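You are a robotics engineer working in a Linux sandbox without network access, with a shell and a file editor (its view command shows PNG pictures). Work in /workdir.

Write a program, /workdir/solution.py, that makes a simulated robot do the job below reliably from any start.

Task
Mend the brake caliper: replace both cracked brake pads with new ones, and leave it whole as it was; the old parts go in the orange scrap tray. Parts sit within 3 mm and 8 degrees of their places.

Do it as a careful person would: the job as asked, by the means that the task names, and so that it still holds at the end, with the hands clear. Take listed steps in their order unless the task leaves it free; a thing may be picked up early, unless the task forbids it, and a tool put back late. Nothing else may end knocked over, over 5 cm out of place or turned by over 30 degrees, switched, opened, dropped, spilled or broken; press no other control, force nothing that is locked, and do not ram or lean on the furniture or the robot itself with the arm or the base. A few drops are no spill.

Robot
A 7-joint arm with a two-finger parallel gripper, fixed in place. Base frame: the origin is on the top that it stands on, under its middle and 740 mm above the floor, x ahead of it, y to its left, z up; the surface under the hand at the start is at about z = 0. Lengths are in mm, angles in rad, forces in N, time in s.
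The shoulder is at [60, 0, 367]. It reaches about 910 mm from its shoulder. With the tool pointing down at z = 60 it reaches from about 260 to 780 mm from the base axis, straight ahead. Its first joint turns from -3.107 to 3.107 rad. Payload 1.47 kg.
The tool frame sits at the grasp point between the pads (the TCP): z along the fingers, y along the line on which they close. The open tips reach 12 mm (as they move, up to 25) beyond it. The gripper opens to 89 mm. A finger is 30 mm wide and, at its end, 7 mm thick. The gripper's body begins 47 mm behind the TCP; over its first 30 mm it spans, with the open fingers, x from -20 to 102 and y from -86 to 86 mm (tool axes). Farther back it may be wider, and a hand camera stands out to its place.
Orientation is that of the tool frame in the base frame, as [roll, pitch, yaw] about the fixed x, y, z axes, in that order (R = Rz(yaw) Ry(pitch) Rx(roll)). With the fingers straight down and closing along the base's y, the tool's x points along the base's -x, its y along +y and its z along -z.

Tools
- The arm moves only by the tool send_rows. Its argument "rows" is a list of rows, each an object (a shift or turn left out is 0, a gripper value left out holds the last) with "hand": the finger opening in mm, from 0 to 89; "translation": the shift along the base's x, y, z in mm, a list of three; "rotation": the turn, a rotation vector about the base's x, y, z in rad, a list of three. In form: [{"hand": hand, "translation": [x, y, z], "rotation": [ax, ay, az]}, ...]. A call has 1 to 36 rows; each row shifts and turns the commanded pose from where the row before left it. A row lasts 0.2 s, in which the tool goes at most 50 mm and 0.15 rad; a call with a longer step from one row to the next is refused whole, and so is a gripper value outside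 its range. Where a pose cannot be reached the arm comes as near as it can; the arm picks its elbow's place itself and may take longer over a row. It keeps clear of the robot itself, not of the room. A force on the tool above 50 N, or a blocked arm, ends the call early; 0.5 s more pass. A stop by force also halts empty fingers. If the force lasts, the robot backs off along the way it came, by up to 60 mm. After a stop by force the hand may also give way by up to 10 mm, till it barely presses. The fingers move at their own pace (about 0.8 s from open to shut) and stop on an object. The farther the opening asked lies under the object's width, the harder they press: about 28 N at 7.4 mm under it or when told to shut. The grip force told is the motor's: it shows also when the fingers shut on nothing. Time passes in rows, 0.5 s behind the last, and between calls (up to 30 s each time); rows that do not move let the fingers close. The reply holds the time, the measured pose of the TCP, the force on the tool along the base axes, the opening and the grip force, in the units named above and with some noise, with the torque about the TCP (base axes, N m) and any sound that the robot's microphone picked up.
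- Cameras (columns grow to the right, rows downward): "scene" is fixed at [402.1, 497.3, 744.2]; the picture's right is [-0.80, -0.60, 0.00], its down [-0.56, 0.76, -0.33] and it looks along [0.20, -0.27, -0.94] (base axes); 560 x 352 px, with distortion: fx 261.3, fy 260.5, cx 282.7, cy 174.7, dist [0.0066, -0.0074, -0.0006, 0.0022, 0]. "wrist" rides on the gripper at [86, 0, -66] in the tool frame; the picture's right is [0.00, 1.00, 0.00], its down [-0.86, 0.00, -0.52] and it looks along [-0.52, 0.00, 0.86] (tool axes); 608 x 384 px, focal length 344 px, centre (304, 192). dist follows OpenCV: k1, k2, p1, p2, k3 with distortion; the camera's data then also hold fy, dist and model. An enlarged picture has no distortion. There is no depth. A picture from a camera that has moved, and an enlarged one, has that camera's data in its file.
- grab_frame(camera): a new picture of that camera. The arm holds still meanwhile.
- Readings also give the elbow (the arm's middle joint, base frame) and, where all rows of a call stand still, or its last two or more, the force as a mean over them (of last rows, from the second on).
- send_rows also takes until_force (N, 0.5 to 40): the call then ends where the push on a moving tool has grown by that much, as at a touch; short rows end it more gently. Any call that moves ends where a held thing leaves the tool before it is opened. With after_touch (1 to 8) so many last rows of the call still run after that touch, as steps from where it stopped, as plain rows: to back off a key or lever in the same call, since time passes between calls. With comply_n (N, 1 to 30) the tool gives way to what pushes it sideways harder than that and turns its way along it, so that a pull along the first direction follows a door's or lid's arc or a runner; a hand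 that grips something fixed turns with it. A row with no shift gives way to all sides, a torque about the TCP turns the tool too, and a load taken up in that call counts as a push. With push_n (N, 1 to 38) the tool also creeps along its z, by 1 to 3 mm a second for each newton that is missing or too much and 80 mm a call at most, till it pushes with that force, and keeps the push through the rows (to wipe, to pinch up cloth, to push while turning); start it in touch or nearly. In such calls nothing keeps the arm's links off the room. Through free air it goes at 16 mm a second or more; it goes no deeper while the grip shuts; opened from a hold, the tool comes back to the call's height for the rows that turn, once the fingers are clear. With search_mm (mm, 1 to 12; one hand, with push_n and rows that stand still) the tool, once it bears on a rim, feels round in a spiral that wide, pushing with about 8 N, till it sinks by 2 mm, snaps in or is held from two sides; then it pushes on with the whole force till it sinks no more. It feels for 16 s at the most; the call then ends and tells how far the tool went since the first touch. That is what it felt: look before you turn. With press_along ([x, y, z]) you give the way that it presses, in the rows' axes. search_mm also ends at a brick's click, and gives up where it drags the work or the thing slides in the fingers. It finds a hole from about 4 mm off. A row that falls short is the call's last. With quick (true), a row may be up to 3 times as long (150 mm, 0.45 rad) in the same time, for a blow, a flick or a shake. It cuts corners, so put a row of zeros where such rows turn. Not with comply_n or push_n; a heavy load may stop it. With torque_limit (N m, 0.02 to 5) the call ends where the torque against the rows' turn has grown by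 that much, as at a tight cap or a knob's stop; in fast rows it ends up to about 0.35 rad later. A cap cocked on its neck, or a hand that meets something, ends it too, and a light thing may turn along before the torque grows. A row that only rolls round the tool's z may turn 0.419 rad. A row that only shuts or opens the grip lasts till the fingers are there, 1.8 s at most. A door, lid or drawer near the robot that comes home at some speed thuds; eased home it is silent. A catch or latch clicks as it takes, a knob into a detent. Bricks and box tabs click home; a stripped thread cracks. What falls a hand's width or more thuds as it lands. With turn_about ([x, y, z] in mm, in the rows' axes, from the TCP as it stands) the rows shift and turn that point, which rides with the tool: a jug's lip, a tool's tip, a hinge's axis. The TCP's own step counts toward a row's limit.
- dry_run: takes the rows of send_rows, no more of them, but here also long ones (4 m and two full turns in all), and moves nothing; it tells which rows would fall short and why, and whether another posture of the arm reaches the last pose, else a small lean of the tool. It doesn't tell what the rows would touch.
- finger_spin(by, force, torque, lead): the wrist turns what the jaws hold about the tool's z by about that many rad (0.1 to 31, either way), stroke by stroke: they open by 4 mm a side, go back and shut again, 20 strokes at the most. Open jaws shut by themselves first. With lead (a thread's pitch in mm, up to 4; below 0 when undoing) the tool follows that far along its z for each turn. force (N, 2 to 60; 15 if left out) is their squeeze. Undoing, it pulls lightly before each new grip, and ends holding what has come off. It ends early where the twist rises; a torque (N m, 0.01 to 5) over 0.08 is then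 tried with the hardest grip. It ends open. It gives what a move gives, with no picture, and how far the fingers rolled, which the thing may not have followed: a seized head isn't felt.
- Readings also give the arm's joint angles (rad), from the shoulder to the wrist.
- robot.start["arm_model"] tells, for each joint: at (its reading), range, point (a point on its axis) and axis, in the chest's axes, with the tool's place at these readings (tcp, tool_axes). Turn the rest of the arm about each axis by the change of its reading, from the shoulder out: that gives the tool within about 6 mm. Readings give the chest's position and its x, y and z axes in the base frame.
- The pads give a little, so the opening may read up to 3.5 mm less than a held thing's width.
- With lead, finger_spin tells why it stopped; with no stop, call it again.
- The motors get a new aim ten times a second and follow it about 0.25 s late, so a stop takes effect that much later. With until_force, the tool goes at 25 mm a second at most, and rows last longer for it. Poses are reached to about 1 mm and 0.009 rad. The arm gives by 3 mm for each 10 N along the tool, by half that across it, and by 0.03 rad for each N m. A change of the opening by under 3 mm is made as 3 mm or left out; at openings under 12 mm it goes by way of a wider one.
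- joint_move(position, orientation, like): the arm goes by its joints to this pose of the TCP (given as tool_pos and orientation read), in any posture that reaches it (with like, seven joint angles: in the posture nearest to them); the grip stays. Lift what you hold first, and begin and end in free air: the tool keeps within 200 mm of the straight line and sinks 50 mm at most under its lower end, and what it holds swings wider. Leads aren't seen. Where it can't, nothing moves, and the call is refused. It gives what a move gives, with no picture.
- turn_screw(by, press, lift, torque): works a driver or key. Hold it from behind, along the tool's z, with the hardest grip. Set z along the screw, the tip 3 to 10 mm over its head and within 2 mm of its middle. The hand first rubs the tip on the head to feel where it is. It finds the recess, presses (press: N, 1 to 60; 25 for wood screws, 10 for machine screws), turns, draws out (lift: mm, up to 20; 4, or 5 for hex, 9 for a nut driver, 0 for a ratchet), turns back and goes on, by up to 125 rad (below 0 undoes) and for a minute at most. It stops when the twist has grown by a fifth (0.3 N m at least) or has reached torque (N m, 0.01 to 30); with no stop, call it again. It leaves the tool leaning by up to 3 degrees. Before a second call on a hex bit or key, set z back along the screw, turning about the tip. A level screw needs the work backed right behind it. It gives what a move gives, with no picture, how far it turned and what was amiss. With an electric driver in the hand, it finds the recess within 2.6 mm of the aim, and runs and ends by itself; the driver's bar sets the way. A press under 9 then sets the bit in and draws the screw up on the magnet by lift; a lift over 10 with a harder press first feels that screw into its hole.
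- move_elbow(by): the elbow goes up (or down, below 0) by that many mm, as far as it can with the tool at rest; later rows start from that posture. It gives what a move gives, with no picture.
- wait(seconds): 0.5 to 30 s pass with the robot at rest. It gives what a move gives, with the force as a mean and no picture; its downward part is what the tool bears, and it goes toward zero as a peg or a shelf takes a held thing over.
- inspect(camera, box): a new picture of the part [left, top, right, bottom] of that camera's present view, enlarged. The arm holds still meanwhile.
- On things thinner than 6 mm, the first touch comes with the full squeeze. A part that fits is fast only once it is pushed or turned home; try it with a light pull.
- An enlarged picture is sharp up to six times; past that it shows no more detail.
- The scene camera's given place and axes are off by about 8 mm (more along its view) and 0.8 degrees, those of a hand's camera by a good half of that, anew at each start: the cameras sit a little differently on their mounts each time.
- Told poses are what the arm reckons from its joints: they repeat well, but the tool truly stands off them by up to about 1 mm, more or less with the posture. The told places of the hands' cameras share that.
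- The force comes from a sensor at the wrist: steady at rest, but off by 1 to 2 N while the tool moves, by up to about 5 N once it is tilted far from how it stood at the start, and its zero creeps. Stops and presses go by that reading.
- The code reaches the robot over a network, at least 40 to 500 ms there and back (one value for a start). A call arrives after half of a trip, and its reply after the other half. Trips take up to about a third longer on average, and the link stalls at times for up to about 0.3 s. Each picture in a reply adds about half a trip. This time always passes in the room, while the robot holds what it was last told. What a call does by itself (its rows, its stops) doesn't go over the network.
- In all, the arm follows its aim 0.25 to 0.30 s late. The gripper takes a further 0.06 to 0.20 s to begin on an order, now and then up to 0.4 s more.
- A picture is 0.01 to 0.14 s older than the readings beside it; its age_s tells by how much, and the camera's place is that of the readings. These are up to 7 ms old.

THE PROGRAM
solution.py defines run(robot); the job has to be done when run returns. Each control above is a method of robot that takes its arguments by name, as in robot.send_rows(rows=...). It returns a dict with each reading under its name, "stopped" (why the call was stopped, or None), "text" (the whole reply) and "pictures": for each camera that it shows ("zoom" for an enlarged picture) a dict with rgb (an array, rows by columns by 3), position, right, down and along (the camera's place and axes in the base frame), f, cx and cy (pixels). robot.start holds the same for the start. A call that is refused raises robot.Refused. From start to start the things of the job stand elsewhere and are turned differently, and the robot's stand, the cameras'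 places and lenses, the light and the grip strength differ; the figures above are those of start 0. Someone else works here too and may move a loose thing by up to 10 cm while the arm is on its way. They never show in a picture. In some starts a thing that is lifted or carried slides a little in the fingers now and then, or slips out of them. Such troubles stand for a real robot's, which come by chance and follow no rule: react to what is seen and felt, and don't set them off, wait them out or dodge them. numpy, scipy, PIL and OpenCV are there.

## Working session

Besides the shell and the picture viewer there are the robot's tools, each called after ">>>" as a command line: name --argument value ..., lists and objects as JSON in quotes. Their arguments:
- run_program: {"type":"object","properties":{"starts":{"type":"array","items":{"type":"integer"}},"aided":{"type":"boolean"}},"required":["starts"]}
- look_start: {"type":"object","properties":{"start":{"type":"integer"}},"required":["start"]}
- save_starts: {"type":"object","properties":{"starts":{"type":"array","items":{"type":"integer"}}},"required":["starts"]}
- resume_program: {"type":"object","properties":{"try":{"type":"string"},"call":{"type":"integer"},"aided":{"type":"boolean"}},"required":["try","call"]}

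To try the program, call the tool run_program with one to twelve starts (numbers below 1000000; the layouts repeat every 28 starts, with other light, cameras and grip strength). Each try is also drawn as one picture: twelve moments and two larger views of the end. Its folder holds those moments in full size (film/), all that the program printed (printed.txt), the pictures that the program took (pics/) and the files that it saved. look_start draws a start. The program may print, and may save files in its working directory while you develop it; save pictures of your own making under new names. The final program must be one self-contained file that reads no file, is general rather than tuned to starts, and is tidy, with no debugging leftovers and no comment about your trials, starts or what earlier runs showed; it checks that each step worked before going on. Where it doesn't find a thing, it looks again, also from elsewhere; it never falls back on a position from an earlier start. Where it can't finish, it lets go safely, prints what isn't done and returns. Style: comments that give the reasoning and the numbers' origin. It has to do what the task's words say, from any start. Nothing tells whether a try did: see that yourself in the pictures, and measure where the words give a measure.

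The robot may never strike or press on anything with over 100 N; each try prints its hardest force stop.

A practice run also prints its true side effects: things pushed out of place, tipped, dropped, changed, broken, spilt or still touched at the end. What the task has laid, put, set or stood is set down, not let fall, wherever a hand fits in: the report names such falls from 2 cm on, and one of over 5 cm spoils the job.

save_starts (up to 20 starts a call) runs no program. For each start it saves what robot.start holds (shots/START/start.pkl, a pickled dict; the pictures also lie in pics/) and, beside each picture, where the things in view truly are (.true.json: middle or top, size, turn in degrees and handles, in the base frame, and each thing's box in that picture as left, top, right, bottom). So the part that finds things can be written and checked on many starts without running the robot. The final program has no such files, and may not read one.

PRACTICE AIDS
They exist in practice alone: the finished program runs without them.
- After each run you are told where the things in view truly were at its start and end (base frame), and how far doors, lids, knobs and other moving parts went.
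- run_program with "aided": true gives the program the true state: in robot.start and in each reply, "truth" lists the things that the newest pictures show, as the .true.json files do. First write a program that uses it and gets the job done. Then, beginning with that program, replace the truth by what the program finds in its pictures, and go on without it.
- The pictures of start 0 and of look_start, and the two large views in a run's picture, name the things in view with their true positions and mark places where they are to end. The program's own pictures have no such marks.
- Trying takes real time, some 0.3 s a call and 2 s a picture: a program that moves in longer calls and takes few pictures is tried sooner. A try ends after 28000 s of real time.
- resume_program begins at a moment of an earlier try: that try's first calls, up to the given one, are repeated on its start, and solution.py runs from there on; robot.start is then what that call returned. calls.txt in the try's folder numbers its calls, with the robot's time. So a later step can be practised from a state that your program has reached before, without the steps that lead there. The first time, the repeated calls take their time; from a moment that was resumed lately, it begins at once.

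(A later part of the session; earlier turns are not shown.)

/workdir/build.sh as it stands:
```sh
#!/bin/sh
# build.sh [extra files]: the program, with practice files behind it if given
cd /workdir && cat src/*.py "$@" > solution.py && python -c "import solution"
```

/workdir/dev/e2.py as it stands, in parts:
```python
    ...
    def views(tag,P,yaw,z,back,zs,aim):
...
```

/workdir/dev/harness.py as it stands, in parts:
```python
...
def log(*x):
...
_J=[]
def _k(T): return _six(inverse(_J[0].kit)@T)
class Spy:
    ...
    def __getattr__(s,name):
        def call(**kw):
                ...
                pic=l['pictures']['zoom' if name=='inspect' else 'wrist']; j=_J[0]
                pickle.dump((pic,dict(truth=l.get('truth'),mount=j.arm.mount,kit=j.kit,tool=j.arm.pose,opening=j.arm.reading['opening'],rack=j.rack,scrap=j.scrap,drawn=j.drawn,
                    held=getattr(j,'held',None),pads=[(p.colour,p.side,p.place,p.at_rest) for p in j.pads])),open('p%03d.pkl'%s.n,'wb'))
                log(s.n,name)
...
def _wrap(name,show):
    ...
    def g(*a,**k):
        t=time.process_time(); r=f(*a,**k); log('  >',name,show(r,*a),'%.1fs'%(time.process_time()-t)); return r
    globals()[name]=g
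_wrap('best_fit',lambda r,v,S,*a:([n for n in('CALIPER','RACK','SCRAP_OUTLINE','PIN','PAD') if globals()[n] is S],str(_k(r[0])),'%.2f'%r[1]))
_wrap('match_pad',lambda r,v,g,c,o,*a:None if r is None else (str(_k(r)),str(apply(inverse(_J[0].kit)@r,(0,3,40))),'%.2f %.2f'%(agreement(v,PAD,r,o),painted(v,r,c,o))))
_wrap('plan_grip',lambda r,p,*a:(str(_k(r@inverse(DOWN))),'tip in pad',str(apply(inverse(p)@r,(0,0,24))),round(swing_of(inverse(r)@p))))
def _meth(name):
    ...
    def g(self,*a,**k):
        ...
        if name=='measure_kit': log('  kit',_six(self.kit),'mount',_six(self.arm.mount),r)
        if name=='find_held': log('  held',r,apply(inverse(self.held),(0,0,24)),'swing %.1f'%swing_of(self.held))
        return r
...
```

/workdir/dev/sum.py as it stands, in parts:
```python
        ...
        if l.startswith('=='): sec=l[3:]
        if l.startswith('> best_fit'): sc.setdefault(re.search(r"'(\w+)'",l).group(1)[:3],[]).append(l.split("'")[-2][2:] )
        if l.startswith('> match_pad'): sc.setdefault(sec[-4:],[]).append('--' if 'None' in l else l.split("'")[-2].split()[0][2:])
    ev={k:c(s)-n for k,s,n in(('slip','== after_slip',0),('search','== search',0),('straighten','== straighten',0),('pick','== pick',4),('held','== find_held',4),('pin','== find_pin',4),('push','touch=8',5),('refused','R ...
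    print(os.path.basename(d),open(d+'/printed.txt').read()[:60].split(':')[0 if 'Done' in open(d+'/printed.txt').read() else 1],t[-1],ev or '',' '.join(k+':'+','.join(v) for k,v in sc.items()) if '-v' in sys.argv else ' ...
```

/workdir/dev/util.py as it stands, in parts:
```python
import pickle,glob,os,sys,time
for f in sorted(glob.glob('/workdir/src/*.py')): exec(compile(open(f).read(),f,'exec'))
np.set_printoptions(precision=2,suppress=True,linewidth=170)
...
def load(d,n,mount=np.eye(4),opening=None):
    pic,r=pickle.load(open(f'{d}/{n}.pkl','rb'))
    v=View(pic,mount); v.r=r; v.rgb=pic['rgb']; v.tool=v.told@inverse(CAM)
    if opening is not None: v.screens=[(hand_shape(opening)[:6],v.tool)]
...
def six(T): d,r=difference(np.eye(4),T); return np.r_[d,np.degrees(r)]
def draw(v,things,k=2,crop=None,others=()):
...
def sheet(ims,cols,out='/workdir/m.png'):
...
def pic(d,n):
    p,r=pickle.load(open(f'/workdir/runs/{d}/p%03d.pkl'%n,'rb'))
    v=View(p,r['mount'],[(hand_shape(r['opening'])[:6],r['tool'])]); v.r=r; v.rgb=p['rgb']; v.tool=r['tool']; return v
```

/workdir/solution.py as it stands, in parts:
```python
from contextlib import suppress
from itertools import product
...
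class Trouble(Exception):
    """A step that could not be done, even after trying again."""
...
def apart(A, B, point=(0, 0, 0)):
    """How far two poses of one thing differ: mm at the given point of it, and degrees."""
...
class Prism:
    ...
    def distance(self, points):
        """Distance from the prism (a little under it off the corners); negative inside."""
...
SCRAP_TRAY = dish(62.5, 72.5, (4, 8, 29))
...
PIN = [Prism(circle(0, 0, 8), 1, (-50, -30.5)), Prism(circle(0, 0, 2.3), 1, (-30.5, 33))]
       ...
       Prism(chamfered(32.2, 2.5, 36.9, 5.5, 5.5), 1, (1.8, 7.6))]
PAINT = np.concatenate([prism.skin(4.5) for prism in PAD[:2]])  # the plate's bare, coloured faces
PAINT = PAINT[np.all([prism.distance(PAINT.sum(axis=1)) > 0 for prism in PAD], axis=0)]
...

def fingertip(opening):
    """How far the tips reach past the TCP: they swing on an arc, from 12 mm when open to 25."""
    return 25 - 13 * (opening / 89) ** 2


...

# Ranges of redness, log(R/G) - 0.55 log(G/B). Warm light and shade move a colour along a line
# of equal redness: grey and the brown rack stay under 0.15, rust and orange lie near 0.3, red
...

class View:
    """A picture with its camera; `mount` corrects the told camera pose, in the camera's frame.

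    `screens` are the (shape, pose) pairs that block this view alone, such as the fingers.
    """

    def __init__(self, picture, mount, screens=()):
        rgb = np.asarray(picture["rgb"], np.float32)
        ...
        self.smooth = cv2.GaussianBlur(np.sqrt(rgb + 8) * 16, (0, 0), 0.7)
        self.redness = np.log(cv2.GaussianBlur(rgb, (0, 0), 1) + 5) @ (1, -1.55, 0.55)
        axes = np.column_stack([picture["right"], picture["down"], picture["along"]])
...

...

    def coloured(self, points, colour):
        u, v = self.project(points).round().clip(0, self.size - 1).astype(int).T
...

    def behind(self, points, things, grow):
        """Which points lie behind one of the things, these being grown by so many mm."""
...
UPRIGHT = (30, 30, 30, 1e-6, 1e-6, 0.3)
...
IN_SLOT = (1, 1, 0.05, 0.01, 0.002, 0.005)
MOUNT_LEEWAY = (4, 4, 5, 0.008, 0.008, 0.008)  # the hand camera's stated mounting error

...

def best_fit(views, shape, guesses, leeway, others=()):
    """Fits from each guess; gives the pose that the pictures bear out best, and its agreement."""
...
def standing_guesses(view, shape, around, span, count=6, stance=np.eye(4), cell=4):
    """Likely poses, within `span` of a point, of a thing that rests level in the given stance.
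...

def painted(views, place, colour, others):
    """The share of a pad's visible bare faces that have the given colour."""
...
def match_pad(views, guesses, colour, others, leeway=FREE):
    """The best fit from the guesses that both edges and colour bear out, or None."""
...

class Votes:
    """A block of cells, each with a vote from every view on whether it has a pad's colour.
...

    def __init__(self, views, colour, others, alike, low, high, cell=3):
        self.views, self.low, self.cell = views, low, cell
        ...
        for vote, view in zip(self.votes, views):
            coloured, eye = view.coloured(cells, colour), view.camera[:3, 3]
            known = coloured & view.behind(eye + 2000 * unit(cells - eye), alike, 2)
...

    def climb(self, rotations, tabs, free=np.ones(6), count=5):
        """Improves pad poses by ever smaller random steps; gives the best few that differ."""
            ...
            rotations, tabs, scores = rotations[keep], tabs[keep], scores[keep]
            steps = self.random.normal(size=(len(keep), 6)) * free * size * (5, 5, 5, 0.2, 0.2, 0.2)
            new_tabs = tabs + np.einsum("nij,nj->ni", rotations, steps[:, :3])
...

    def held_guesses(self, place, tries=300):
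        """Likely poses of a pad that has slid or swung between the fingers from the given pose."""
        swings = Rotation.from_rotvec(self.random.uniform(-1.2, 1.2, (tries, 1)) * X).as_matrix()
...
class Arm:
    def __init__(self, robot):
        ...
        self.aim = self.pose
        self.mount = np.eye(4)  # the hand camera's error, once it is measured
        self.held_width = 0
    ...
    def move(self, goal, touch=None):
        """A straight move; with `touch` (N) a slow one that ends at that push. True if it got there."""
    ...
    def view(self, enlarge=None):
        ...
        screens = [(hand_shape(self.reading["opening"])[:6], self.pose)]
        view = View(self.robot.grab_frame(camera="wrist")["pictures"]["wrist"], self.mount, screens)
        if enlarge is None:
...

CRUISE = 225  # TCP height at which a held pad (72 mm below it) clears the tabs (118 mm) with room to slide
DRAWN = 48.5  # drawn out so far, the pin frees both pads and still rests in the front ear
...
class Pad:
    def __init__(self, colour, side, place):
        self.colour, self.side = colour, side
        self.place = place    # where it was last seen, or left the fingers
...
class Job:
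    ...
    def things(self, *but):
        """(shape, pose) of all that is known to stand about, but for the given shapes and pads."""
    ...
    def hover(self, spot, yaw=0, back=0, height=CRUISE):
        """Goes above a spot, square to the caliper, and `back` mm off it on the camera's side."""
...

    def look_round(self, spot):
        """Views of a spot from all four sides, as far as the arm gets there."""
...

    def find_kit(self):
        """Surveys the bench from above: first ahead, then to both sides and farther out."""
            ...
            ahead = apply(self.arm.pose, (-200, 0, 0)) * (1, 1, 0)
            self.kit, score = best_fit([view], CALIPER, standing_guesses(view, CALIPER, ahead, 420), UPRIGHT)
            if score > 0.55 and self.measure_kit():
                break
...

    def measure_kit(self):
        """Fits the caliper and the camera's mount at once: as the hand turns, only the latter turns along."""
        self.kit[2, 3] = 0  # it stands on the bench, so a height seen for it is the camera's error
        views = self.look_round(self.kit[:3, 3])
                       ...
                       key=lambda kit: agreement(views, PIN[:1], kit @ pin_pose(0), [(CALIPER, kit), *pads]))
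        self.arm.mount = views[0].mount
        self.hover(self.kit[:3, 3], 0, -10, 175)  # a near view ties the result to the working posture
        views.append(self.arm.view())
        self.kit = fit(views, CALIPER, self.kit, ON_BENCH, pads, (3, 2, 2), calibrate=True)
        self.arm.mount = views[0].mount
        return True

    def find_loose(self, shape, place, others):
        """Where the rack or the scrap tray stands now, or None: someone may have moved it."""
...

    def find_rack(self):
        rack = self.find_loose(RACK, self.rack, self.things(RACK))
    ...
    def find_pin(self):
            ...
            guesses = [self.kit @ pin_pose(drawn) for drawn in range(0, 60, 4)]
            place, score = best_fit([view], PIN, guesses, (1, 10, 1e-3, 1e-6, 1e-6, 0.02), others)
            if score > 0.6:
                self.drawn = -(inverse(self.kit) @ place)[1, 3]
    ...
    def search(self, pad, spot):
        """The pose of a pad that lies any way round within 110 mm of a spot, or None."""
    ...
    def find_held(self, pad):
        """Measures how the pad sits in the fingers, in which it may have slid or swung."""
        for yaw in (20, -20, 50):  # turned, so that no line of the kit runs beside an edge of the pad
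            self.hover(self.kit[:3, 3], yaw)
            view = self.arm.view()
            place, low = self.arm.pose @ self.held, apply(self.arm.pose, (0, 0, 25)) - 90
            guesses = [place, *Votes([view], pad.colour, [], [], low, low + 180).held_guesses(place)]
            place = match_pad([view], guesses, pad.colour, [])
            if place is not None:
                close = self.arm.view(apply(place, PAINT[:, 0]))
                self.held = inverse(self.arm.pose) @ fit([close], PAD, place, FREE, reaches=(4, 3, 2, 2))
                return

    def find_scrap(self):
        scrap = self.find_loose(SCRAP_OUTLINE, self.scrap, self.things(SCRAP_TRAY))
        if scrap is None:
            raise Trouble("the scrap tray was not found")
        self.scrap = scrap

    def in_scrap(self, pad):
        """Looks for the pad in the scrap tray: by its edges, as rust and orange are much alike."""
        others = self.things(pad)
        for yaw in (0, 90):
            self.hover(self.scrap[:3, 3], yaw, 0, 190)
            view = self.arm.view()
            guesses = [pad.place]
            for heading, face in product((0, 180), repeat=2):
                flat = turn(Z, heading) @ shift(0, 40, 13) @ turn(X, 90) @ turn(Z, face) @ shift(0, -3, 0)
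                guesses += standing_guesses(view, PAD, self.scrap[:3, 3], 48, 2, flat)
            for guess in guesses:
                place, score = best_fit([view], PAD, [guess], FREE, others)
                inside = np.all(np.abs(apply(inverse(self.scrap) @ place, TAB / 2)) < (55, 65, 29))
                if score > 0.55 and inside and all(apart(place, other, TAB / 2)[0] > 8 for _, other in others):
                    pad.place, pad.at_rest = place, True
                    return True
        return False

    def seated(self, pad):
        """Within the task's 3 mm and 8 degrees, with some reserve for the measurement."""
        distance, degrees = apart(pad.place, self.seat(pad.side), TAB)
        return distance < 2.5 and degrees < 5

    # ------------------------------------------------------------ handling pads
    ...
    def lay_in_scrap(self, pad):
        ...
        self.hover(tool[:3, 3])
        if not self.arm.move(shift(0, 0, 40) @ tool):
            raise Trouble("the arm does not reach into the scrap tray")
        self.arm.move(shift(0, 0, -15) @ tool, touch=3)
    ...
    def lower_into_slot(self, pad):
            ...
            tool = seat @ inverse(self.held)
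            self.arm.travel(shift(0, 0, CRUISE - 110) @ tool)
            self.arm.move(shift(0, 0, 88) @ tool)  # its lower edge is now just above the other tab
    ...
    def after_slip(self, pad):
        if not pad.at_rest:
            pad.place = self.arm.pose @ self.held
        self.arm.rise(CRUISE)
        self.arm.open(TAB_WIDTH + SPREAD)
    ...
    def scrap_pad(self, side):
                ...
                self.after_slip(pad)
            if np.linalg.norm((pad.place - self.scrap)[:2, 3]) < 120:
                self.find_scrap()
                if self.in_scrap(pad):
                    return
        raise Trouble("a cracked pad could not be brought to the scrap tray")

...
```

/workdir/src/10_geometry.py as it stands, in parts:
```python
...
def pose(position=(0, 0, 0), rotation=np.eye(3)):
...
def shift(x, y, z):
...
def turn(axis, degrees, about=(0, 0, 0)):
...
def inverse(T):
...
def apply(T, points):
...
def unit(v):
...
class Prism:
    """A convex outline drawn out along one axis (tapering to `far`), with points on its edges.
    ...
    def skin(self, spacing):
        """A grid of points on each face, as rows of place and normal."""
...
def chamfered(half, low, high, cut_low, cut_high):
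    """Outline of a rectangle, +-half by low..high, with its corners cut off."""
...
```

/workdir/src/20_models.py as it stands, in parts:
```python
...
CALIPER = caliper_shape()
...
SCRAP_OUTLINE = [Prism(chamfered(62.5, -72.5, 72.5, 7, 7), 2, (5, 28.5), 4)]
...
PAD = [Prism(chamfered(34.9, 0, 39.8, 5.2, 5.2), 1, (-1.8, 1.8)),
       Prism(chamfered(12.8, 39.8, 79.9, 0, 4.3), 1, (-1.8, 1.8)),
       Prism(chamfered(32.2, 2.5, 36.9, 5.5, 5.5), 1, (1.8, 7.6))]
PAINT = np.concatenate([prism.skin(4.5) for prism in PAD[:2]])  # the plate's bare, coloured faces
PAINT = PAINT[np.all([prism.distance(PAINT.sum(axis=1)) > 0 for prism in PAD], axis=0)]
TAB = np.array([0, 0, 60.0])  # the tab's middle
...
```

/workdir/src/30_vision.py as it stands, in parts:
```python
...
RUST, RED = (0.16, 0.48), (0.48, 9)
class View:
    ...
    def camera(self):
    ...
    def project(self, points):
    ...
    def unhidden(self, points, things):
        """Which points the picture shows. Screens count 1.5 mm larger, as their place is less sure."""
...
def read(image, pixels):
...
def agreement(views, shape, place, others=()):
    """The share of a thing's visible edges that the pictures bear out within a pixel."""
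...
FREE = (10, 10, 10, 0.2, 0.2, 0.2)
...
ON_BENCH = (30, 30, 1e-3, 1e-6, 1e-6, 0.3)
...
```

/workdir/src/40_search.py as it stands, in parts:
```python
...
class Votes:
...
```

```bash
cd /workdir && python3 dev/sum.py 014 -v; for s in 2 13; do echo "--- $s"; sed -n '/== lay_in_scrap/,$p' runs/014_start$s/log.txt | cut -c1-170; done; grep -h "^held" runs/014_start{5,10,14,23}/log.txt
```

```text
014_start2  the arm does not reach into the scrap tray. Not don 104 {'pick': -3, 'held': -3, 'pin': -2, 'push': -4} CAL:80 PIN:81,83 _pad:88 held:83 SCR:86
014_start5  the arm does not reach into the scrap tray. Not don 153 {'pick': -2, 'held': -2, 'pin': -2, 'push': -3} CAL:80 PIN:77,58,97 _pad:87,94 held:76,88 SCR:92,97,81 PAD:76
014_start10  the arm does not reach into the scrap tray. Not don 93 {'pick': -3, 'held': -3, 'pin': -2, 'push': -4} CAL:42,83 PIN:77,88 _pad:87 held:83 SCR:86
014_start13  the arm does not reach into the scrap tray. Not don 98 {'pick': -3, 'held': -3, 'pin': -2, 'push': -4} CAL:73 PIN:74,73 _pad:82 held:--,85 SCR:77
014_start14 Done 233  CAL:81 PIN:76,77,83,79 _pad:83,87,78,68,90,89,86,84 held:82,88,88,89 SCR:95,85,87,96 PAD:51,80,78 RAC:96,96
014_start23 Done 271  CAL:80 PIN:77,79,85,81 _pad:85,92,74,73,82,91,89,89 held:83,84,86,81 SCR:91,71,91,73 PAD:79,77 RAC:92,96
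--- 2
== lay_in_scrap
== find_held
48 joint t82 [ 0.4 0.3 225.2 0.1 -0.1 20.1] F [ 0.2 -0.1 -1.3] op 26.1
TRUE cracked brake pad [ -1.8 6.6 195. ] 20.0 1
50 grab_frame
> match_pad ('[ -1.2 5. 154.8 1.1 0.1 19.6]', '[ -2. 7.1 194.8]', '0.83 0.68') 0.1s
52 grab_frame
53 inspect
held None [-0. -4. 46.6] swing 1.2
== find_scrap
54 joint t89 [185.6 19.3 224.5 0.3 -0.1 -0.1] F [-0.2 0.2 -1.1] op 26.1
TRUE cracked brake pad [186.1 25.9 194. ] 0.0 1
TRUE cracked brake pad [185.1 25.9 194. ] 0.0 1
TRUE cracked brake pad [ 0.2 6.7 78. ] 180.0 1
56 grab_frame
> best_fit (['SCRAP_OUTLINE'], '[174.9 19.9 -0. -0. 0. -90. ]', '0.86') 0.1s
57 joint t92 [183.1 20.2 225.3 0.2 -0.1 -0. ] F [ 0.2 0. -1.2] op 26.1
TRUE cracked brake pad [183.1 26.9 195. ] 0.0 1
58 send_ t96 [180.8 19.3 115.2 36. 36.1 64. ] F [ 0.7 0.2 -1.7] op 26.1
TRUE cracked brake pad [154.1 24.8 100. ] 72.0 49
== withdraw
59 send_ t98 [179.3 17.8 88.9 35.9 35.9 63.9] F [ 1.2 0. -1.2] op 26.1 touch=4
TRUE cracked brake pad [153.1 23.8 74. ] 72.0 49
TRUE cracked brake pad [ 0.2 6.7 78. ] 180.0 1
60 send_ t100 [179. 17.9 88.4 35.9 35.9 63.9] F [ 1.1 -0.1 -0.4] op 38.4
TRUE cracked brake pad [183.2 11.9 45. ] 130.0 21
61 send_ t102 [178.5 18.2 128.2 35.9 35.9 63.9] F [ 0.7 0.2 -0.7] op 38.4
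TRUE cracked brake pad [164.2 -11.1 13. ] 141.0 90
TRUE cracked brake pad [ 0.2 6.7 78. ] -180.0 1
TRUE scrap [184.2 -0.1 8. ] 0.0 0
TRUE orange scrap tray [184.2 -0.1 17. ] 0.0 0
62 send_ t104 [177.5 18.4 250.6 35.8 35.6 63.9] F [ 1. 0.2 -0.3] op 38.4
--- 13
== lay_in_scrap
== find_held
48 joint t78 [ 0.2 -0.1 224.9 0.1 -0. 19.9] F [ 0.1 0. -1.2] op 26.0
TRUE cracked brake pad [ -2.8 8.3 170. ] 20.0 0
50 grab_frame
> match_pad None 0.1s
51 joint t82 [ -0. 0.1 225.2 0.1 0.1 -19.9] F [-0.3 0.2 -1.5] op 26.0
TRUE cracked brake pad [ 2.2 8.3 170. ] -20.0 1
53 grab_frame
> match_pad ('[ 2.4 4.2 129.2 0.1 -0.4 -19.9]', '[ 3.1 7. 169.2]', '0.85 0.94') 0.1s
55 grab_frame
56 inspect
held None [-0.5 -5.4 70.9] swing -0.3
== find_scrap
57 joint t87 [185.5 20.4 224.2 0.1 -0.1 0.1] F [-0.1 -0. -1.7] op 26.0
TRUE cracked brake pad [185.1 28.6 170. ] 0.0 1
TRUE cracked brake pad [-0.8 7.3 78. ] -180.0 1
59 grab_frame
> best_fit (['SCRAP_OUTLINE'], '[74. 9.2 0. -0. 0. 0.2]', '0.77') 0.1s
60 joint t90 [ 73.8 -20.7 224.8 -0.1 0.2 -0. ] F [ 0.6 0. -1. ] op 26.0
TRUE cracked brake pad [ 73.2 -12.6 170. ] 0.0 1
61 send_ t92 [ 76.3 -32.9 95.7 59.7 0.3 0.4] F [ 1.4 -15.6 -1.1] op 26.0
TRUE new brake pad [-185.8 -27. 52. ] 0.0 2
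TRUE new brake pad [-185.9 30. 52. ] -180.0 2
TRUE pad pin [ 3.3 -48.7 88. ] 3.0 94
TRUE cracked brake pad [76.2 -8.6 88. ] 1.0 82
TRUE cracked brake pad [-0.8 14.3 78. ] -177.0 0
TRUE scrap [184.2 3.6 8. ] 0.0 0
TRUE brake caliper [ 0.2 7.3 51. ] 3.0 0
TRUE orange scrap tray [184.2 3.6 17. ] 0.0 0
TRUE pad rack [-185.8 1. 16. ] 0.0 0
== withdraw
62 send_ t94 [ 78. -28.2 93. 59.9 -0.1 0.3] F [ 1.8 -0.5 -2.8] op 26.0 touch=4 stopped in row 3: the force on the
TRUE cracked brake pad [78.2 -3.6 86. ] 0.0 82
63 send_ t96 [ 77.9 -28. 93. 60.4 -0.3 0.2] F [ 1.2 -0.2 -1.6] op 37.6
TRUE cracked brake pad [96.2 -7.5 25. ] 0.0 89
TRUE scrap [192.2 3.6 8. ] -1.0 0
TRUE orange scrap tray [192.2 3.6 17. ] -1.0 0
64 send_ t97 [ 78.1 -28.5 133.5 60.3 -0.2 0.3] F [ 1.5 -0.2 -1.3] op 37.6
65 send_ t98 [ 77.6 -27.7 275.3 60.2 0.1 0.3] F [ 1.6 -0.3 -1.6] op 37.6
held None [-0.2 -3.3 47.3] swing 1.7
held None [ 0.5 -4.6 46.7] swing 0.2
held None [-0.4 -3.8 47.5] swing 0.9
held None [ 0.2 -4.3 47. ] swing 0.8
held None [-0.2 -4.6 46. ] swing 0.6
held None [ 0.2 -3. 46.3] swing 0.0
held None [-0.2 -4.9 52.6] swing 0.7
held None [-0.1 -3. 47.6] swing 1.8
held None [ 0.2 -3.6 46.2] swing 0.4
held None [-0.3 -2.9 47.8] swing 1.2
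held None [-0.3 -3.9 47.4] swing -0.0
```

```bash
cd /workdir && export OMP_NUM_THREADS=1 && cat >> dev/util.py <<'E'

def pics(d,section,kind='grab_frame'):
    out=[];sec=''
    for l in open(f'/workdir/runs/{d}/log.txt'):
        if l.startswith('=='): sec=l[3:].strip()
        elif sec==section and l.split()[-1]==kind: out.append(int(l.split()[0]))
    return out
def dirs(*pats): return [os.path.basename(d) for p in pats for d in sorted(glob.glob(f'/workdir/runs/{p}*'))]
def red_at(v,pts,things):
    pts=pts[v.unhidden(pts,things)]; u,w=v.project(pts).round().astype(int).T; return v.redness[w,u]
def pad_red(v,place,others=()):
    points, normals = apply(place, PAINT[:, 0] + 0.3 * PAINT[:, 1]), PAINT[:, 1] @ place[:3, :3].T
    f=(unit(v.camera[:3, 3] - points) * normals).sum(axis=1) > 0.2
    return red_at(v,points[f],[(PAD,place),*others])
E
cat > /tmp/c.py <<'E'
exec(open('/workdir/dev/util.py').read())
q=lambda a:'%3d/%3d/%3d'%tuple(100*np.percentile(a,[15,50,85])) if len(a) else '-'
g=np.array([(x,y,17.6) for x in range(-90,91,6) for y in range(-60,61,6)])
for d in dirs('013','014'):
    vs=[pic(d,n) for n in pics(d,'measure_kit')[-5:]]; v0=pic(d,pics(d,'find_pad')[0]); kit=v0.r['kit']
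    for v in vs: v.mount=v0.mount
    plate=np.concatenate([red_at(v,apply(kit,g),[(CALIPER,kit)]) for v in vs])
    sk=np.concatenate([p.skin(5) for p in CALIPER[4:]]); body=np.concatenate([red_at(v,apply(kit,sk[:,0]+.3*sk[:,1]),[(CALIPER,kit)]) for v in vs])
    tray=np.concatenate([red_at(v,apply(kit@shift(185,0,0),g*(.55,1,1)),[(CALIPER,kit)]) for v in vs])
    rack=np.concatenate([red_at(v,apply(kit@shift(-185,0,0),g*(.5,.7,.7)),[(CALIPER,kit)]+[(PAD,p[2]) for p in v0.r['pads']]) for v in vs])
    bench=np.concatenate([red_at(v,apply(kit@shift(0,-170,0),g*(2,1.3,0)),[(CALIPER,kit)]) for v in vs])
    h=pic(d,pics(d,'find_held')[0])
    print(d[4:].ljust(8),'plate',q(plate),'body',q(body),'tray',q(tray),'rack',q(rack),'bench',q(bench),'slot',q(pad_red(v0,v0.r['pads'][0][2],[(CALIPER,kit)])),'held',q(pad_red(h,h.tool@h.r['held'])))
E
python3 /tmp/c.py
```

```text
start1   plate   0/  4/  5 body   5/  8/ 27 tray  13/ 20/ 32 rack  10/ 12/ 13 bench -35/-31/-28 slot  26/ 29/ 36 held  22/ 26/ 30
start10  plate   3/  4/  6 body   5/  9/ 28 tray  20/ 26/ 30 rack   9/ 11/ 13 bench -34/-30/-27 slot  27/ 30/ 35 held  24/ 29/ 37
start13  plate   4/  6/  7 body   6/ 10/ 28 tray  36/ 38/ 40 rack  11/ 15/ 19 bench -33/-29/-25 slot  27/ 31/ 51 held -34/-26/ 29
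start14  plate   1/  3/  4 body   2/  7/ 26 tray  20/ 26/ 30 rack   8/ 10/ 12 bench -36/-33/-30 slot  24/ 28/ 37 held  21/ 26/ 32
start2   plate  -4/ -3/ -1 body  -4/  0/ 18 tray  22/ 24/ 26 rack   1/  2/  5 bench -43/-39/-36 slot  16/ 20/ 27 held  13/ 18/ 22
start23  plate  -1/  0/  0 body  -1/  1/ 20 tray  29/ 30/ 32 rack   2/  3/  5 bench -41/-37/-34 slot  20/ 24/ 41 held  18/ 22/ 31
start5   plate   0/  1/  3 body   1/  5/ 25 tray  28/ 30/ 32 rack   7/  8/ 11 bench -37/-33/-30 slot  23/ 27/ 47 held  23/ 29/ 37
```

```bash
cd /workdir && export OMP_NUM_THREADS=1 && cat > /tmp/c.py <<'E'
exec(open('/workdir/dev/util.py').read())
M={'old':SCRAP_OUTLINE}
for hx,z0,z1 in((62.5,27,28.5),(63.5,27,28.5),(64.5,27,28.5),(64,20,28.5)): M[hx,z0]=[Prism(chamfered(hx,-hx-10,hx+10,7,7),2,(z0,z1),4)]
V=[]
for d in dirs('014'):
    for n in pics(d,'find_scrap')+pics(d,'in_scrap'):
        v=pic(d,n)
        if v.r['opening']<30: v.screens.append((PAD,v.tool@v.r['held']))
        t=[t for t in v.r['truth'] if t['name']=='orange scrap tray'][0]
        v.true=pose((*t['centre'][:2],0))@turn(Z,t['yaw']); V.append(v)
for k,S in M.items():
    R=[]
    for v in V:
        p=fit([v],S,v.true,ON_BENCH,[(CALIPER,v.r['kit'])]); R.append([*six(inverse(v.true)@p)[[0,1,5]],agreement([v],S,p,[(CALIPER,v.r['kit'])])])
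    print(k,np.mean(R,0),np.std(R,0),np.min(R,0)[3])
S=M[63.5,27]
sheet([draw(v,[(S,v.true)],2,crop=(170,0,440,230)) for v in V[::2][:8]],4)
E
python3 /tmp/c.py
```

```text
old [ 0.49 -1.55  0.03  0.9 ] [0.92 1.48 0.74 0.11] 0.6105263157894737
(62.5, 27) [ 1.81 -0.63  0.26  0.84] [1.13 1.15 0.71 0.15] 0.5606060606060606
(63.5, 27) [ 2.92 -0.89  0.16  0.72] [1.68 1.59 0.59 0.15] 0.4090909090909091
(64.5, 27) [ 3.92 -1.16 -0.12  0.79] [1.26 2.36 0.22 0.14] 0.5147058823529411
(64, 20) [ 3.33 -1.46  0.06  0.76] [1.73 2.1  0.63 0.14] 0.46153846153846156
```

View /workdir/m.png

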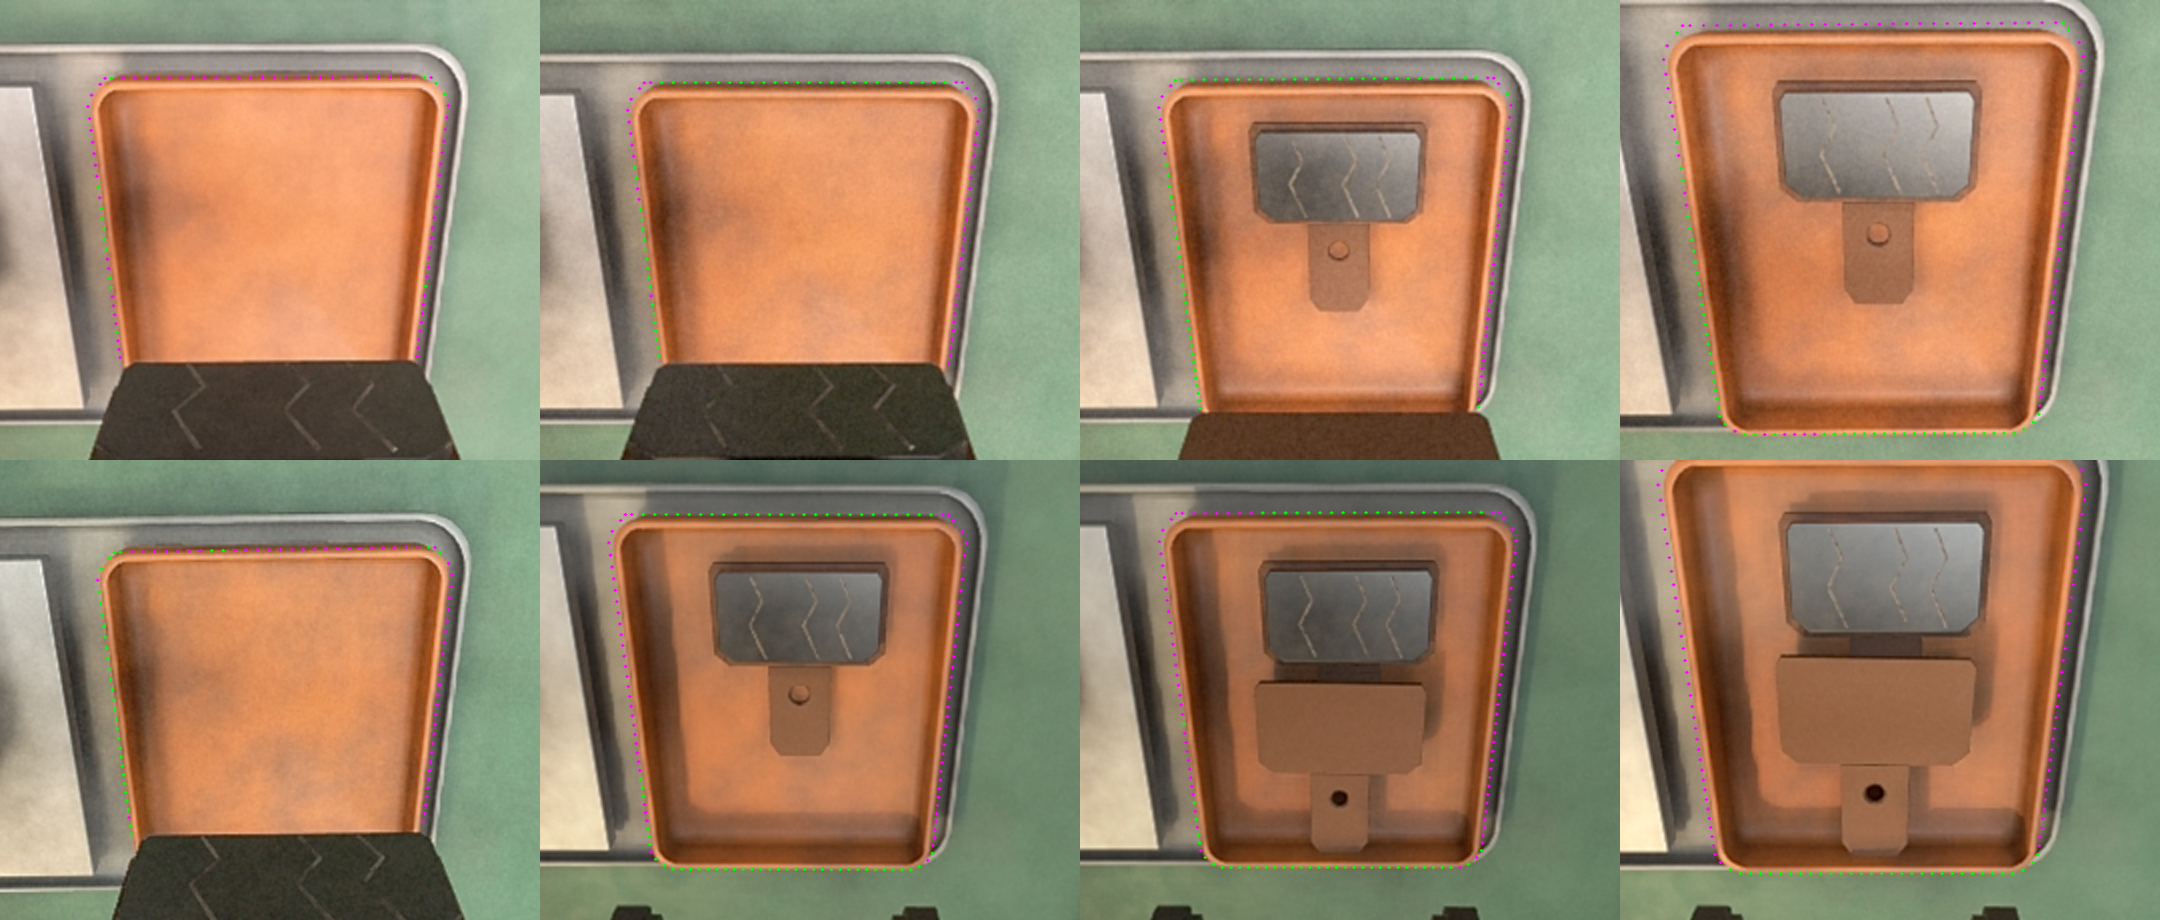

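```bash
cd /workdir && export OMP_NUM_THREADS=1 && sed -i 's/^for hx,z0,z1 in.*): M/for hx,z0,z1 in((62,26,28),(61.5,26,28),(61,26,28),(61.5,5,28),(62,24,26)): M/; /^S=M/,$d' /tmp/c.py && python3 /tmp/c.py
cat > /tmp/h.py <<'E'
exec(open('/workdir/dev/util.py').read())
v=pic('014_start13',50); place=v.tool@v.r['held']; low=apply(v.tool,(0,0,25))-90
vo=Votes([v],RUST,[],[],low,low+180)
true=v.tool@pic('014_start13',59).r['held']; print('true',six(inverse(place)@true),vo.score(true[None,:3,:3],apply(true,TAB)[None]))
for g in vo.held_guesses(place):
    p=fit([v],PAD,g,FREE); print(six(inverse(place)@g),vo.score(g[None,:3,:3],apply(g,TAB)[None]),six(inverse(place)@p),agreement([v],PAD,p),painted([v],p,RUST,[]))
sheet([draw(v,[(PAD,true)],1),draw(v,[(PAD,p)],1)],2)
E
python3 /tmp/h.py
```

```text
old [ 0.49 -1.55  0.03  0.9 ] [0.92 1.48 0.74 0.11] 0.6105263157894737
(62, 26) [ 1.3  -0.64 -0.05  0.65] [0.55 0.83 0.44 0.07] 0.5076923076923077
(61.5, 26) [ 1.   -0.29 -0.22  0.97] [0.96 0.55 0.22 0.01] 0.9468085106382979
(61, 26) [ 0.28  0.01 -0.22  0.91] [1.29 0.49 0.21 0.06] 0.75
(61.5, 5) [ 1.03 -1.28 -0.05  0.91] [0.75 1.21 0.51 0.1 ] 0.6226415094339622
(62, 24) [ 1.26 -1.02 -0.22  0.97] [0.31 0.54 0.22 0.01] 0.9473684210526315
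true [  0.83   0.75 -24.36  -0.22  -0.43   0.15] [19.37]
[ -0.16 -47.97  -0.02 -58.57   0.    -0.  ] [47.79] [-11.73 -56.38  -5.23 -62.83  12.35  -1.98] 0.4878048780487805 0.8549618320610687
[  0.19 -41.05   7.57 -57.52   0.    -0.  ] [43.04] [ -6.19 -48.49   2.76 -60.8    4.55  -0.94] 0.4166666666666667 0.7857142857142857
[  0.18  15.19 -23.46  25.82  -0.    -0.  ] [36.1] [  2.28  14.21 -25.6   21.64  -3.56   0.75] 0.4396887159533074 0.7209302325581395
[ -1.34 -32.81  16.02 -55.82   0.    -0.  ] [34.06] [  3.73 -32.61  19.47 -57.53  -5.8    0.15] 0.35384615384615387 0.7241379310344828
[  1.04 -36.38  11.52 -55.89   0.    -0.  ] [33.54] [ -6.49 -43.12   8.24 -59.9    4.07  -1.72] 0.34782608695652173 0.7777777777777778
```

View /workdir/m.png

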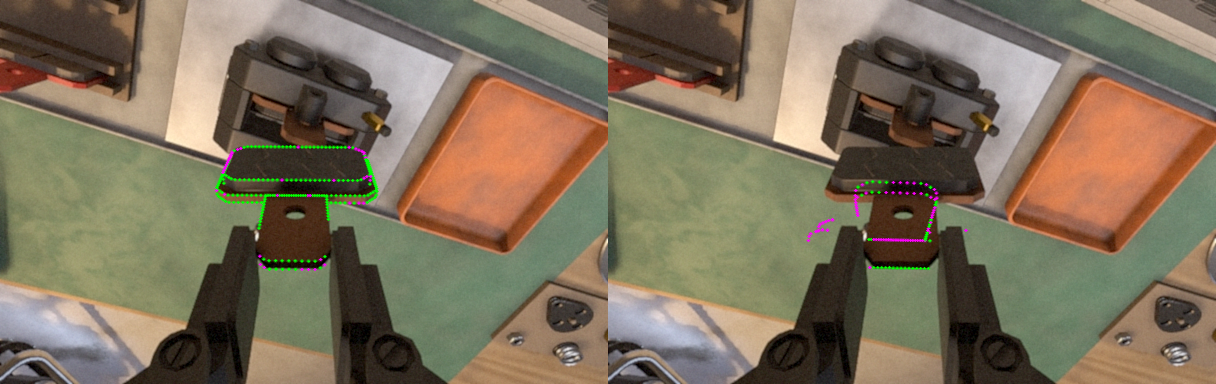

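```bash
cd /workdir && cat > dev/ed.py <<'E'
def sub(f,a,b,n=1):
    s=open(f).read(); assert s.count(a)==n,(f,a,s.count(a)); open(f,'w').write(s.replace(a,b))
def between(f,a,b,new):
    s=open(f).read(); assert s.count(a)==1,(f,a,s.count(a)); i=s.index(a); j=s.index(b,i+1) if b else len(s); open(f,'w').write(s[:i]+new+s[j:])
G,M,V,S,A,J=['/workdir/src/'+n+'.py' for n in('10_geometry','20_models','30_vision','40_search','50_arm','60_job')]
E
grep -n "def in_scrap\|def find_scrap\|stance\|SCRAP_OUTLINE" src/*.py | cut -c1-140; ls runs | tail -3
```

```text
src/10_geometry.py:95:    def distance(self, points):
src/10_geometry.py:96:        """Distance from the prism (a little under it off the corners); negative inside."""
src/10_geometry.py:117:            rows += [[point, plane[:3]] for point in points[self.distance(points) < 1e-3]]
src/10_geometry.py:143:    """Each point's distance from the bench and from the (shape, pose) pairs, up to a limit."""
src/10_geometry.py:149:            room[near] = np.minimum(room[near], prism.distance(local[near]))
src/20_models.py:26:SCRAP_OUTLINE = [Prism(chamfered(62.5, -72.5, 72.5, 7, 7), 2, (5, 28.5), 4)]
src/20_models.py:36:PAINT = PAINT[np.all([prism.distance(PAINT.sum(axis=1)) > 0 for prism in PAD], axis=0)]
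src/40_search.py:10:def standing_guesses(view, shape, around, span, count=6, stance=np.eye(4), cell=4):
src/40_search.py:11:    """Likely poses, within `span` of a point, of a thing that rests level in the given stance.
src/40_search.py:18:    covered = np.any([prism.hides(1e4 * stance[2, :3], outside, -0.15) for prism in shape], axis=0)
src/40_search.py:19:    samples = samples @ stance[:3, :3].T
src/40_search.py:20:    samples[:, 0] += stance[:3, 3]
src/40_search.py:42:    return [pose(ground[i + rim, j + rim]) @ turn(Z, yaws[scores[:, i, j].argmax()]) @ stance
src/60_job.py:181:    def find_scrap(self):
src/60_job.py:182:        scrap = self.find_loose(SCRAP_OUTLINE, self.scrap, self.things(SCRAP_TRAY))
src/60_job.py:187:    def in_scrap(self, pad):
src/60_job.py:207:        distance, degrees = apart(pad.place, self.seat(pad.side), TAB)
src/60_job.py:208:        return distance < 2.5 and degrees < 5
014_start2
014_start23
014_start5
```

```bash
cd /workdir && python3 - <<'E'
exec(open('dev/ed.py').read())
sub(G,"from contextlib","from collections import namedtuple\nfrom contextlib")
sub(M,"SCRAP_OUTLINE = [Prism(chamfered(62.5, -72.5, 72.5, 7, 7), 2, (5, 28.5), 4)]","SCRAP_RIM = [Prism(chamfered(61.5, -71.5, 71.5, 7, 7), 2, (26, 28), 4)]")
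between(M,"PAINT = np.conc","\n\n\ndef fingertip",'''BODY, TAB = np.array([0, 0, 20.0]), np.array([0, 0, 60.0])  # the middles of its two halves

# A paint: the spots that bear it (rows of place and normal) and its range of redness, which is
# log(R/G) - 0.55 log(G/B). Warm light and shade hardly change that: grey is 0, the brown rack
# stays under 0.13, rust and orange lie near 0.25 (orange lower where it glares), red near 0.8.
Paint = namedtuple("Paint", "spots low high")
BARE_PLATE = np.array([spot for prism in PAD[:2] for spot in prism.skin(4.5)
                       if all(part.distance(spot.sum(axis=0)) > 0 for part in PAD)])
RUST, RED = Paint(BARE_PLATE, 0.13, 0.46), Paint(BARE_PLATE, 0.46, np.inf)
ORANGE = Paint(np.array([(point * (0.9, 0.9, 1), Z) for point in SCRAP_RIM[0].samples[:, 0]]), 0.06, 0.6)''')
between(V,"# Ranges of redness","class View","")
sub(V,"\n\nclass View","\n\nclass View")
sub(V,'''    """A picture with its camera; `mount` corrects the told camera pose, in the camera's frame.

    `screens` are the (shape, pose) pairs that block this view alone, such as the fingers.
    """

    def __init__(self, picture, mount, screens=()):''','''    """A picture with its camera.

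    `mount` corrects the told camera pose, in the camera's frame, and `cast` is the redness that
    grey has in it. `screens` are the (shape, pose) pairs that block this view alone: the fingers.
    """

    def __init__(self, picture, mount, cast, screens):''')
sub(V,"@ (1, -1.55, 0.55)","@ (1, -1.55, 0.55) - cast")
between(V,"    def coloured","    def behind",'''    def redness_at(self, points):
        u, v = self.project(points).round().clip(0, self.size - 1).astype(int).T
        return self.redness[v, u]

    def coloured(self, points, paint):
        redness = self.redness_at(points)
        return (redness > paint.low) & (redness < paint.high)

''')
between(S,"def best_fit","def standing_guesses",'''def painted(views, shape, place, paint, others):
    """The share of a paint's visible spots that have its colour."""
    points, normals = apply(place, paint.spots[:, 0] + 0.3 * paint.spots[:, 1]), paint.spots[:, 1] @ place[:3, :3].T
    hits = []
    for view in views:
        facing = (unit(view.camera[:3, 3] - points) * normals).sum(axis=1) > 0.2
        hits.extend(view.coloured(points, paint)[facing & view.unhidden(points, [(shape, place), *others])])
    return np.sum(hits) / max(len(hits), 10)


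def recognise(views, shape, guesses, leeway, others=(), paint=None, least=0.6):
    """Fits from each guess; gives the pose that edges and paint bear out best, or None.

    A true fit has 0.7 to 0.95 of its edges borne out, one by chance hardly half of them.
    """
    best, top = None, 0
    for guess in guesses:
        place = fit(views, shape, guess, leeway, others)
        edges = agreement(views, shape, place, others)
        colour = painted(views, shape, place, paint, others) if paint and edges > least else 1
        if edges > least and colour > 0.6 and edges + 0.5 * colour > top:
            best, top = place, edges + 0.5 * colour
    return best


''')
between(S,"def painted(views, place, colour","class Votes","")
s=open(S).read()
s=s[:s.index("\n    def held_guesses")]+"\n\n"
s=s.replace("def __init__(self, views, colour, others","def __init__(self, views, paint, others").replace("view.coloured(cells, colour)","view.coloured(cells, paint)").replace("PAINT[","BARE_PLATE[").replace("free=np.ones(6), ","").replace(" * free * size"," * size")
open(S,'w').write(s)
sub(A,"self.mount = np.eye(4)  # the hand camera's error, once it is measured","self.mount, self.cast = np.eye(4), 0  # the hand camera's errors, once they are measured")
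sub(A,"self.mount, screens)","self.mount, self.cast, screens)",2)
s=open(J).read(); s=s.replace(".colour",".paint").replace("def __init__(self, colour, side","def __init__(self, paint, side").replace("= colour, side","= paint, side"); open(J,'w').write(s)
sub(J,"CRUISE = 225  # TCP height at which a held pad (72 mm below it) clears the tabs (118 mm) with room to slide","CRUISE = 235  # a held pad hangs 72 mm below the TCP, can slide 33 mm more and has to clear the tabs (118 mm)")
sub(J,'''            self.kit, score = best_fit([view], CALIPER, standing_guesses(view, CALIPER, ahead, 420), UPRIGHT)
            if score > 0.55 and self.measure_kit():''','''            guess = recognise([view], CALIPER, standing_guesses(view, CALIPER, ahead, 420), UPRIGHT, least=0.55)
            if guess is not None and self.measure_kit(guess):''')
sub(J,"def measure_kit(self):","def measure_kit(self, guess):")
sub(J,"        self.kit[2, 3] = 0  # it stands on the bench, so a height seen for it is the camera's error","        self.kit = shift(0, 0, -guess[2, 3]) @ guess  # it stands on the bench: a height is the camera's error")
sub(J,'''        self.arm.mount = views[0].mount
        return True
''','''        self.arm.mount = views[0].mount
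        plate = apply(self.kit, CALIPER[0].skin(6)[:, 0])  # plain grey, so it shows the colour cast
        self.arm.cast = np.median(np.concatenate(
            [view.redness_at(plate[view.unhidden(plate, [(CALIPER, self.kit)])]) for view in views]))
        return True
''')
between(J,"    def find_loose","    def find_rack",'''    def find_loose(self, shape, place, others, paint=None):
        """Where the rack or the scrap tray stands now, or None: someone may have moved it."""
        # From 310 mm up, all of the tray shows beside a held pad.
        for yaw, back, height in ((0, 0, 310), (0, 90, 380), (180, 90, 380), (90, 0, 380), (270, 0, 380)):
            if not self.try_hover(place[:3, 3], yaw, back, height):
                continue
            view = self.arm.view()
            if self.arm.held_width:
                view.screens.append((PAD, self.arm.pose @ self.held))
            guesses = [place, *standing_guesses(view, shape, place[:3, 3], 140)]
            found = recognise([view], shape, guesses, ON_BENCH, others, paint, least=0.75)
            if found is not None:  # both look the same after half a turn: the nearer reading is kept
                return found if apart(found, place)[1] < 90 else found @ turn(Z, 180)
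        return None

''')
between(J,"    def look_round","    def find_kit",'''    def try_hover(self, *where):
        try:
            self.hover(*where)
        except self.arm.robot.Refused:
            return False
        return True

    def look_round(self, spot):
        """Views of a spot from all four sides, as far as the arm gets there."""
        return [self.arm.view() for yaw in (90, 180, 270, 0) if self.try_hover(spot, yaw, 40)]

''')
sub(J,'''            place, score = best_fit([view], PIN, guesses, (1, 10, 1e-3, 1e-6, 1e-6, 0.02), others)
            if score > 0.6:''','''            place = recognise([view], PIN, guesses, IN_EAR, others)
            if place is not None:''')
sub(V,"MOUNT_LEEWAY = (","IN_EAR = (1, 10, 0.05, 0.002, 1e-6, 0.02)\nMOUNT_LEEWAY = (")
sub(J,"if pad.paint == RUST","if pad.paint is RUST"); sub(J,"other.paint == pad.paint","other.paint is pad.paint")
sub(J,"match_pad(views, guesses, pad.paint, others)","recognise(views, PAD, guesses, FREE, others, pad.paint)")
sub(J,"match_pad([self.arm.view()], [pad.place], pad.paint, self.things(pad), IN_SLOT)","recognise([self.arm.view()], PAD, [pad.place], IN_SLOT, self.things(pad), pad.paint)")
between(J,"        for yaw in (20, -20, 50)","    def seated",'''        for yaw in (20, -20, 50):  # turned, so that no line of the kit runs beside an edge of the pad
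            self.hover(self.kit[:3, 3], yaw)
            view = self.arm.view()
            for swings in ([0], range(-84, 85, 7)):  # steps that stay within the 4 mm which a fit can pull in
                guesses = [self.arm.pose @ turn(Y, swing, 20 * Z) @ shift(0, 0, slide) @ self.held
                           for swing, slide in product(swings, range(-12, 31, 6))]
                place = recognise([view], PAD, guesses, FREE, paint=pad.paint, least=0.7)
                if place is not None:
                    close = self.arm.view(apply(place, BARE_PLATE[:, 0]))
                    self.held = inverse(self.arm.pose) @ fit([close], PAD, place, FREE, reaches=(4, 3, 2, 2))
                    return

    def find_scrap(self):
        scrap = self.find_loose(SCRAP_RIM, self.scrap, self.things(SCRAP_TRAY), ORANGE)
        if scrap is None:
            raise Trouble("the scrap tray was not found")
        for pad in self.old.values():
            if pad.at_rest and self.over_scrap(pad.place):  # it goes along
                pad.place = scrap @ inverse(self.scrap) @ pad.place
        self.scrap = scrap

    def over_scrap(self, place, margin=0):
        return np.all(np.abs(apply(inverse(self.scrap) @ place, BODY)[:2]) < np.add((50, 60), margin))

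    def in_scrap(self, pad):
        """Looks for the pad in the scrap tray: by its edges, as rust and orange are much alike."""
        self.find_scrap()
        others = self.things(pad)
        for yaw in (0, 90):
            self.hover(self.scrap[:3, 3], yaw, 10, 200)
            view, guesses = self.arm.view(), [pad.place]
            for heading, face in product((0, 180), repeat=2):
                flat = turn(Z, heading) @ shift(0, 40, 13) @ turn(X, 90) @ turn(Z, face) @ shift(0, -3, 0)
                guesses += standing_guesses(view, PAD, self.scrap[:3, 3], 48, 2, flat)
            guesses = [guess for guess in guesses
                       if all(apart(guess, other, BODY)[0] > 12 for shape, other in others if shape is PAD)]
            place = recognise([view], PAD, guesses, FREE, others)
            if place is not None and self.over_scrap(place) and apply(place, BODY)[2] < 35:
                pad.place, pad.at_rest = place, True
                return True
        return False

''')
sub(J,'''            if np.linalg.norm((pad.place - self.scrap)[:2, 3]) < 120:
                self.find_scrap()
                if self.in_scrap(pad):
                    return
''','''            if not pad.at_rest and self.in_scrap(pad):
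                return
''')
sub(J,"def over_scrap(self, place, margin=0):","def over_scrap(self, place):"); sub(J,"< np.add((50, 60), margin))","< (50, 60))")
sub(J,'''        if not self.arm.move(shift(0, 0, 40) @ tool):
''','''        if not (self.arm.move(shift(0, 0, 130) @ tool) and self.arm.move(shift(0, 0, 30) @ tool, touch=6)):
''')
sub(J,"shift(0, 0, CRUISE - 110) @ tool","shift(0, 0, CRUISE - tool[2, 3]) @ tool")
sub(J,'''        if not pad.at_rest:
            pad.place = self.arm.pose @ self.held
''','''        if not pad.at_rest:  # else it was still over its slot, and has most likely dropped back in
            pad.place = self.arm.pose @ self.held
        pad.at_rest = False
''')
H='dev/harness.py'
between(H,"_wrap('best_fit'","_wrap('plan_grip'",'''def _rec(r,v,S,g,l,o=(),paint=None,least=0):
    n=[n for n in('CALIPER','RACK','SCRAP_RIM','PIN','PAD') if globals()[n] is S][0]
    return n+' None' if r is None else '%s %s %s e%.2f c%.2f'%(n,_k(r),apply(inverse(_J[0].kit)@r,(0,3,40)) if S is PAD else '',agreement(v,S,r,o),painted(v,S,r,paint,o) if paint else 1)
_wrap('recognise',_rec)
''')
sub(H,"show(r,*a),","show(r,*a,**k),"); sub(H,"(p.colour,","(p.paint is RED,"); sub(H,"mount=j.arm.mount,","mount=j.arm.mount,cast=j.arm.cast,")
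sub(H,"log('  held',r,","log('  held',")
U='dev/util.py'
sub(U,"v=View(pic,mount);","v=View(pic,mount,0,[]);"); sub(U,"View(p,r['mount'],","View(p,r['mount'],r.get('cast',0),"); sub(U,"PAINT[","BARE_PLATE[",3)
between('dev/sum.py',"        if l.startswith('> best_fit')","    ev=",'''        if l.startswith('> recognise'):
            m=re.search(r' e(\\S+) c(\\S+)',l); k=sec.replace('find_','')[:4]
            sc.setdefault(k,[]).append('--' if not m else min(m.group(1),'0.99')[2:]+('(c%s)'%m.group(2)[2:] if float(m.group(2))<.8 else ''))
''')
sub('dev/sum.py',"('push','touch=8',5)","('push','touch=8',5),('scrap','== in_scrap',2)")
E
./build.sh dev/harness.py; python3 -m pyflakes solution.py 2>/dev/null | head; python3 -c "
import time;t=time.time();exec(open('/workdir/solution.py').read());print(time.time()-t)"
```

```text
0.36232686042785645
```

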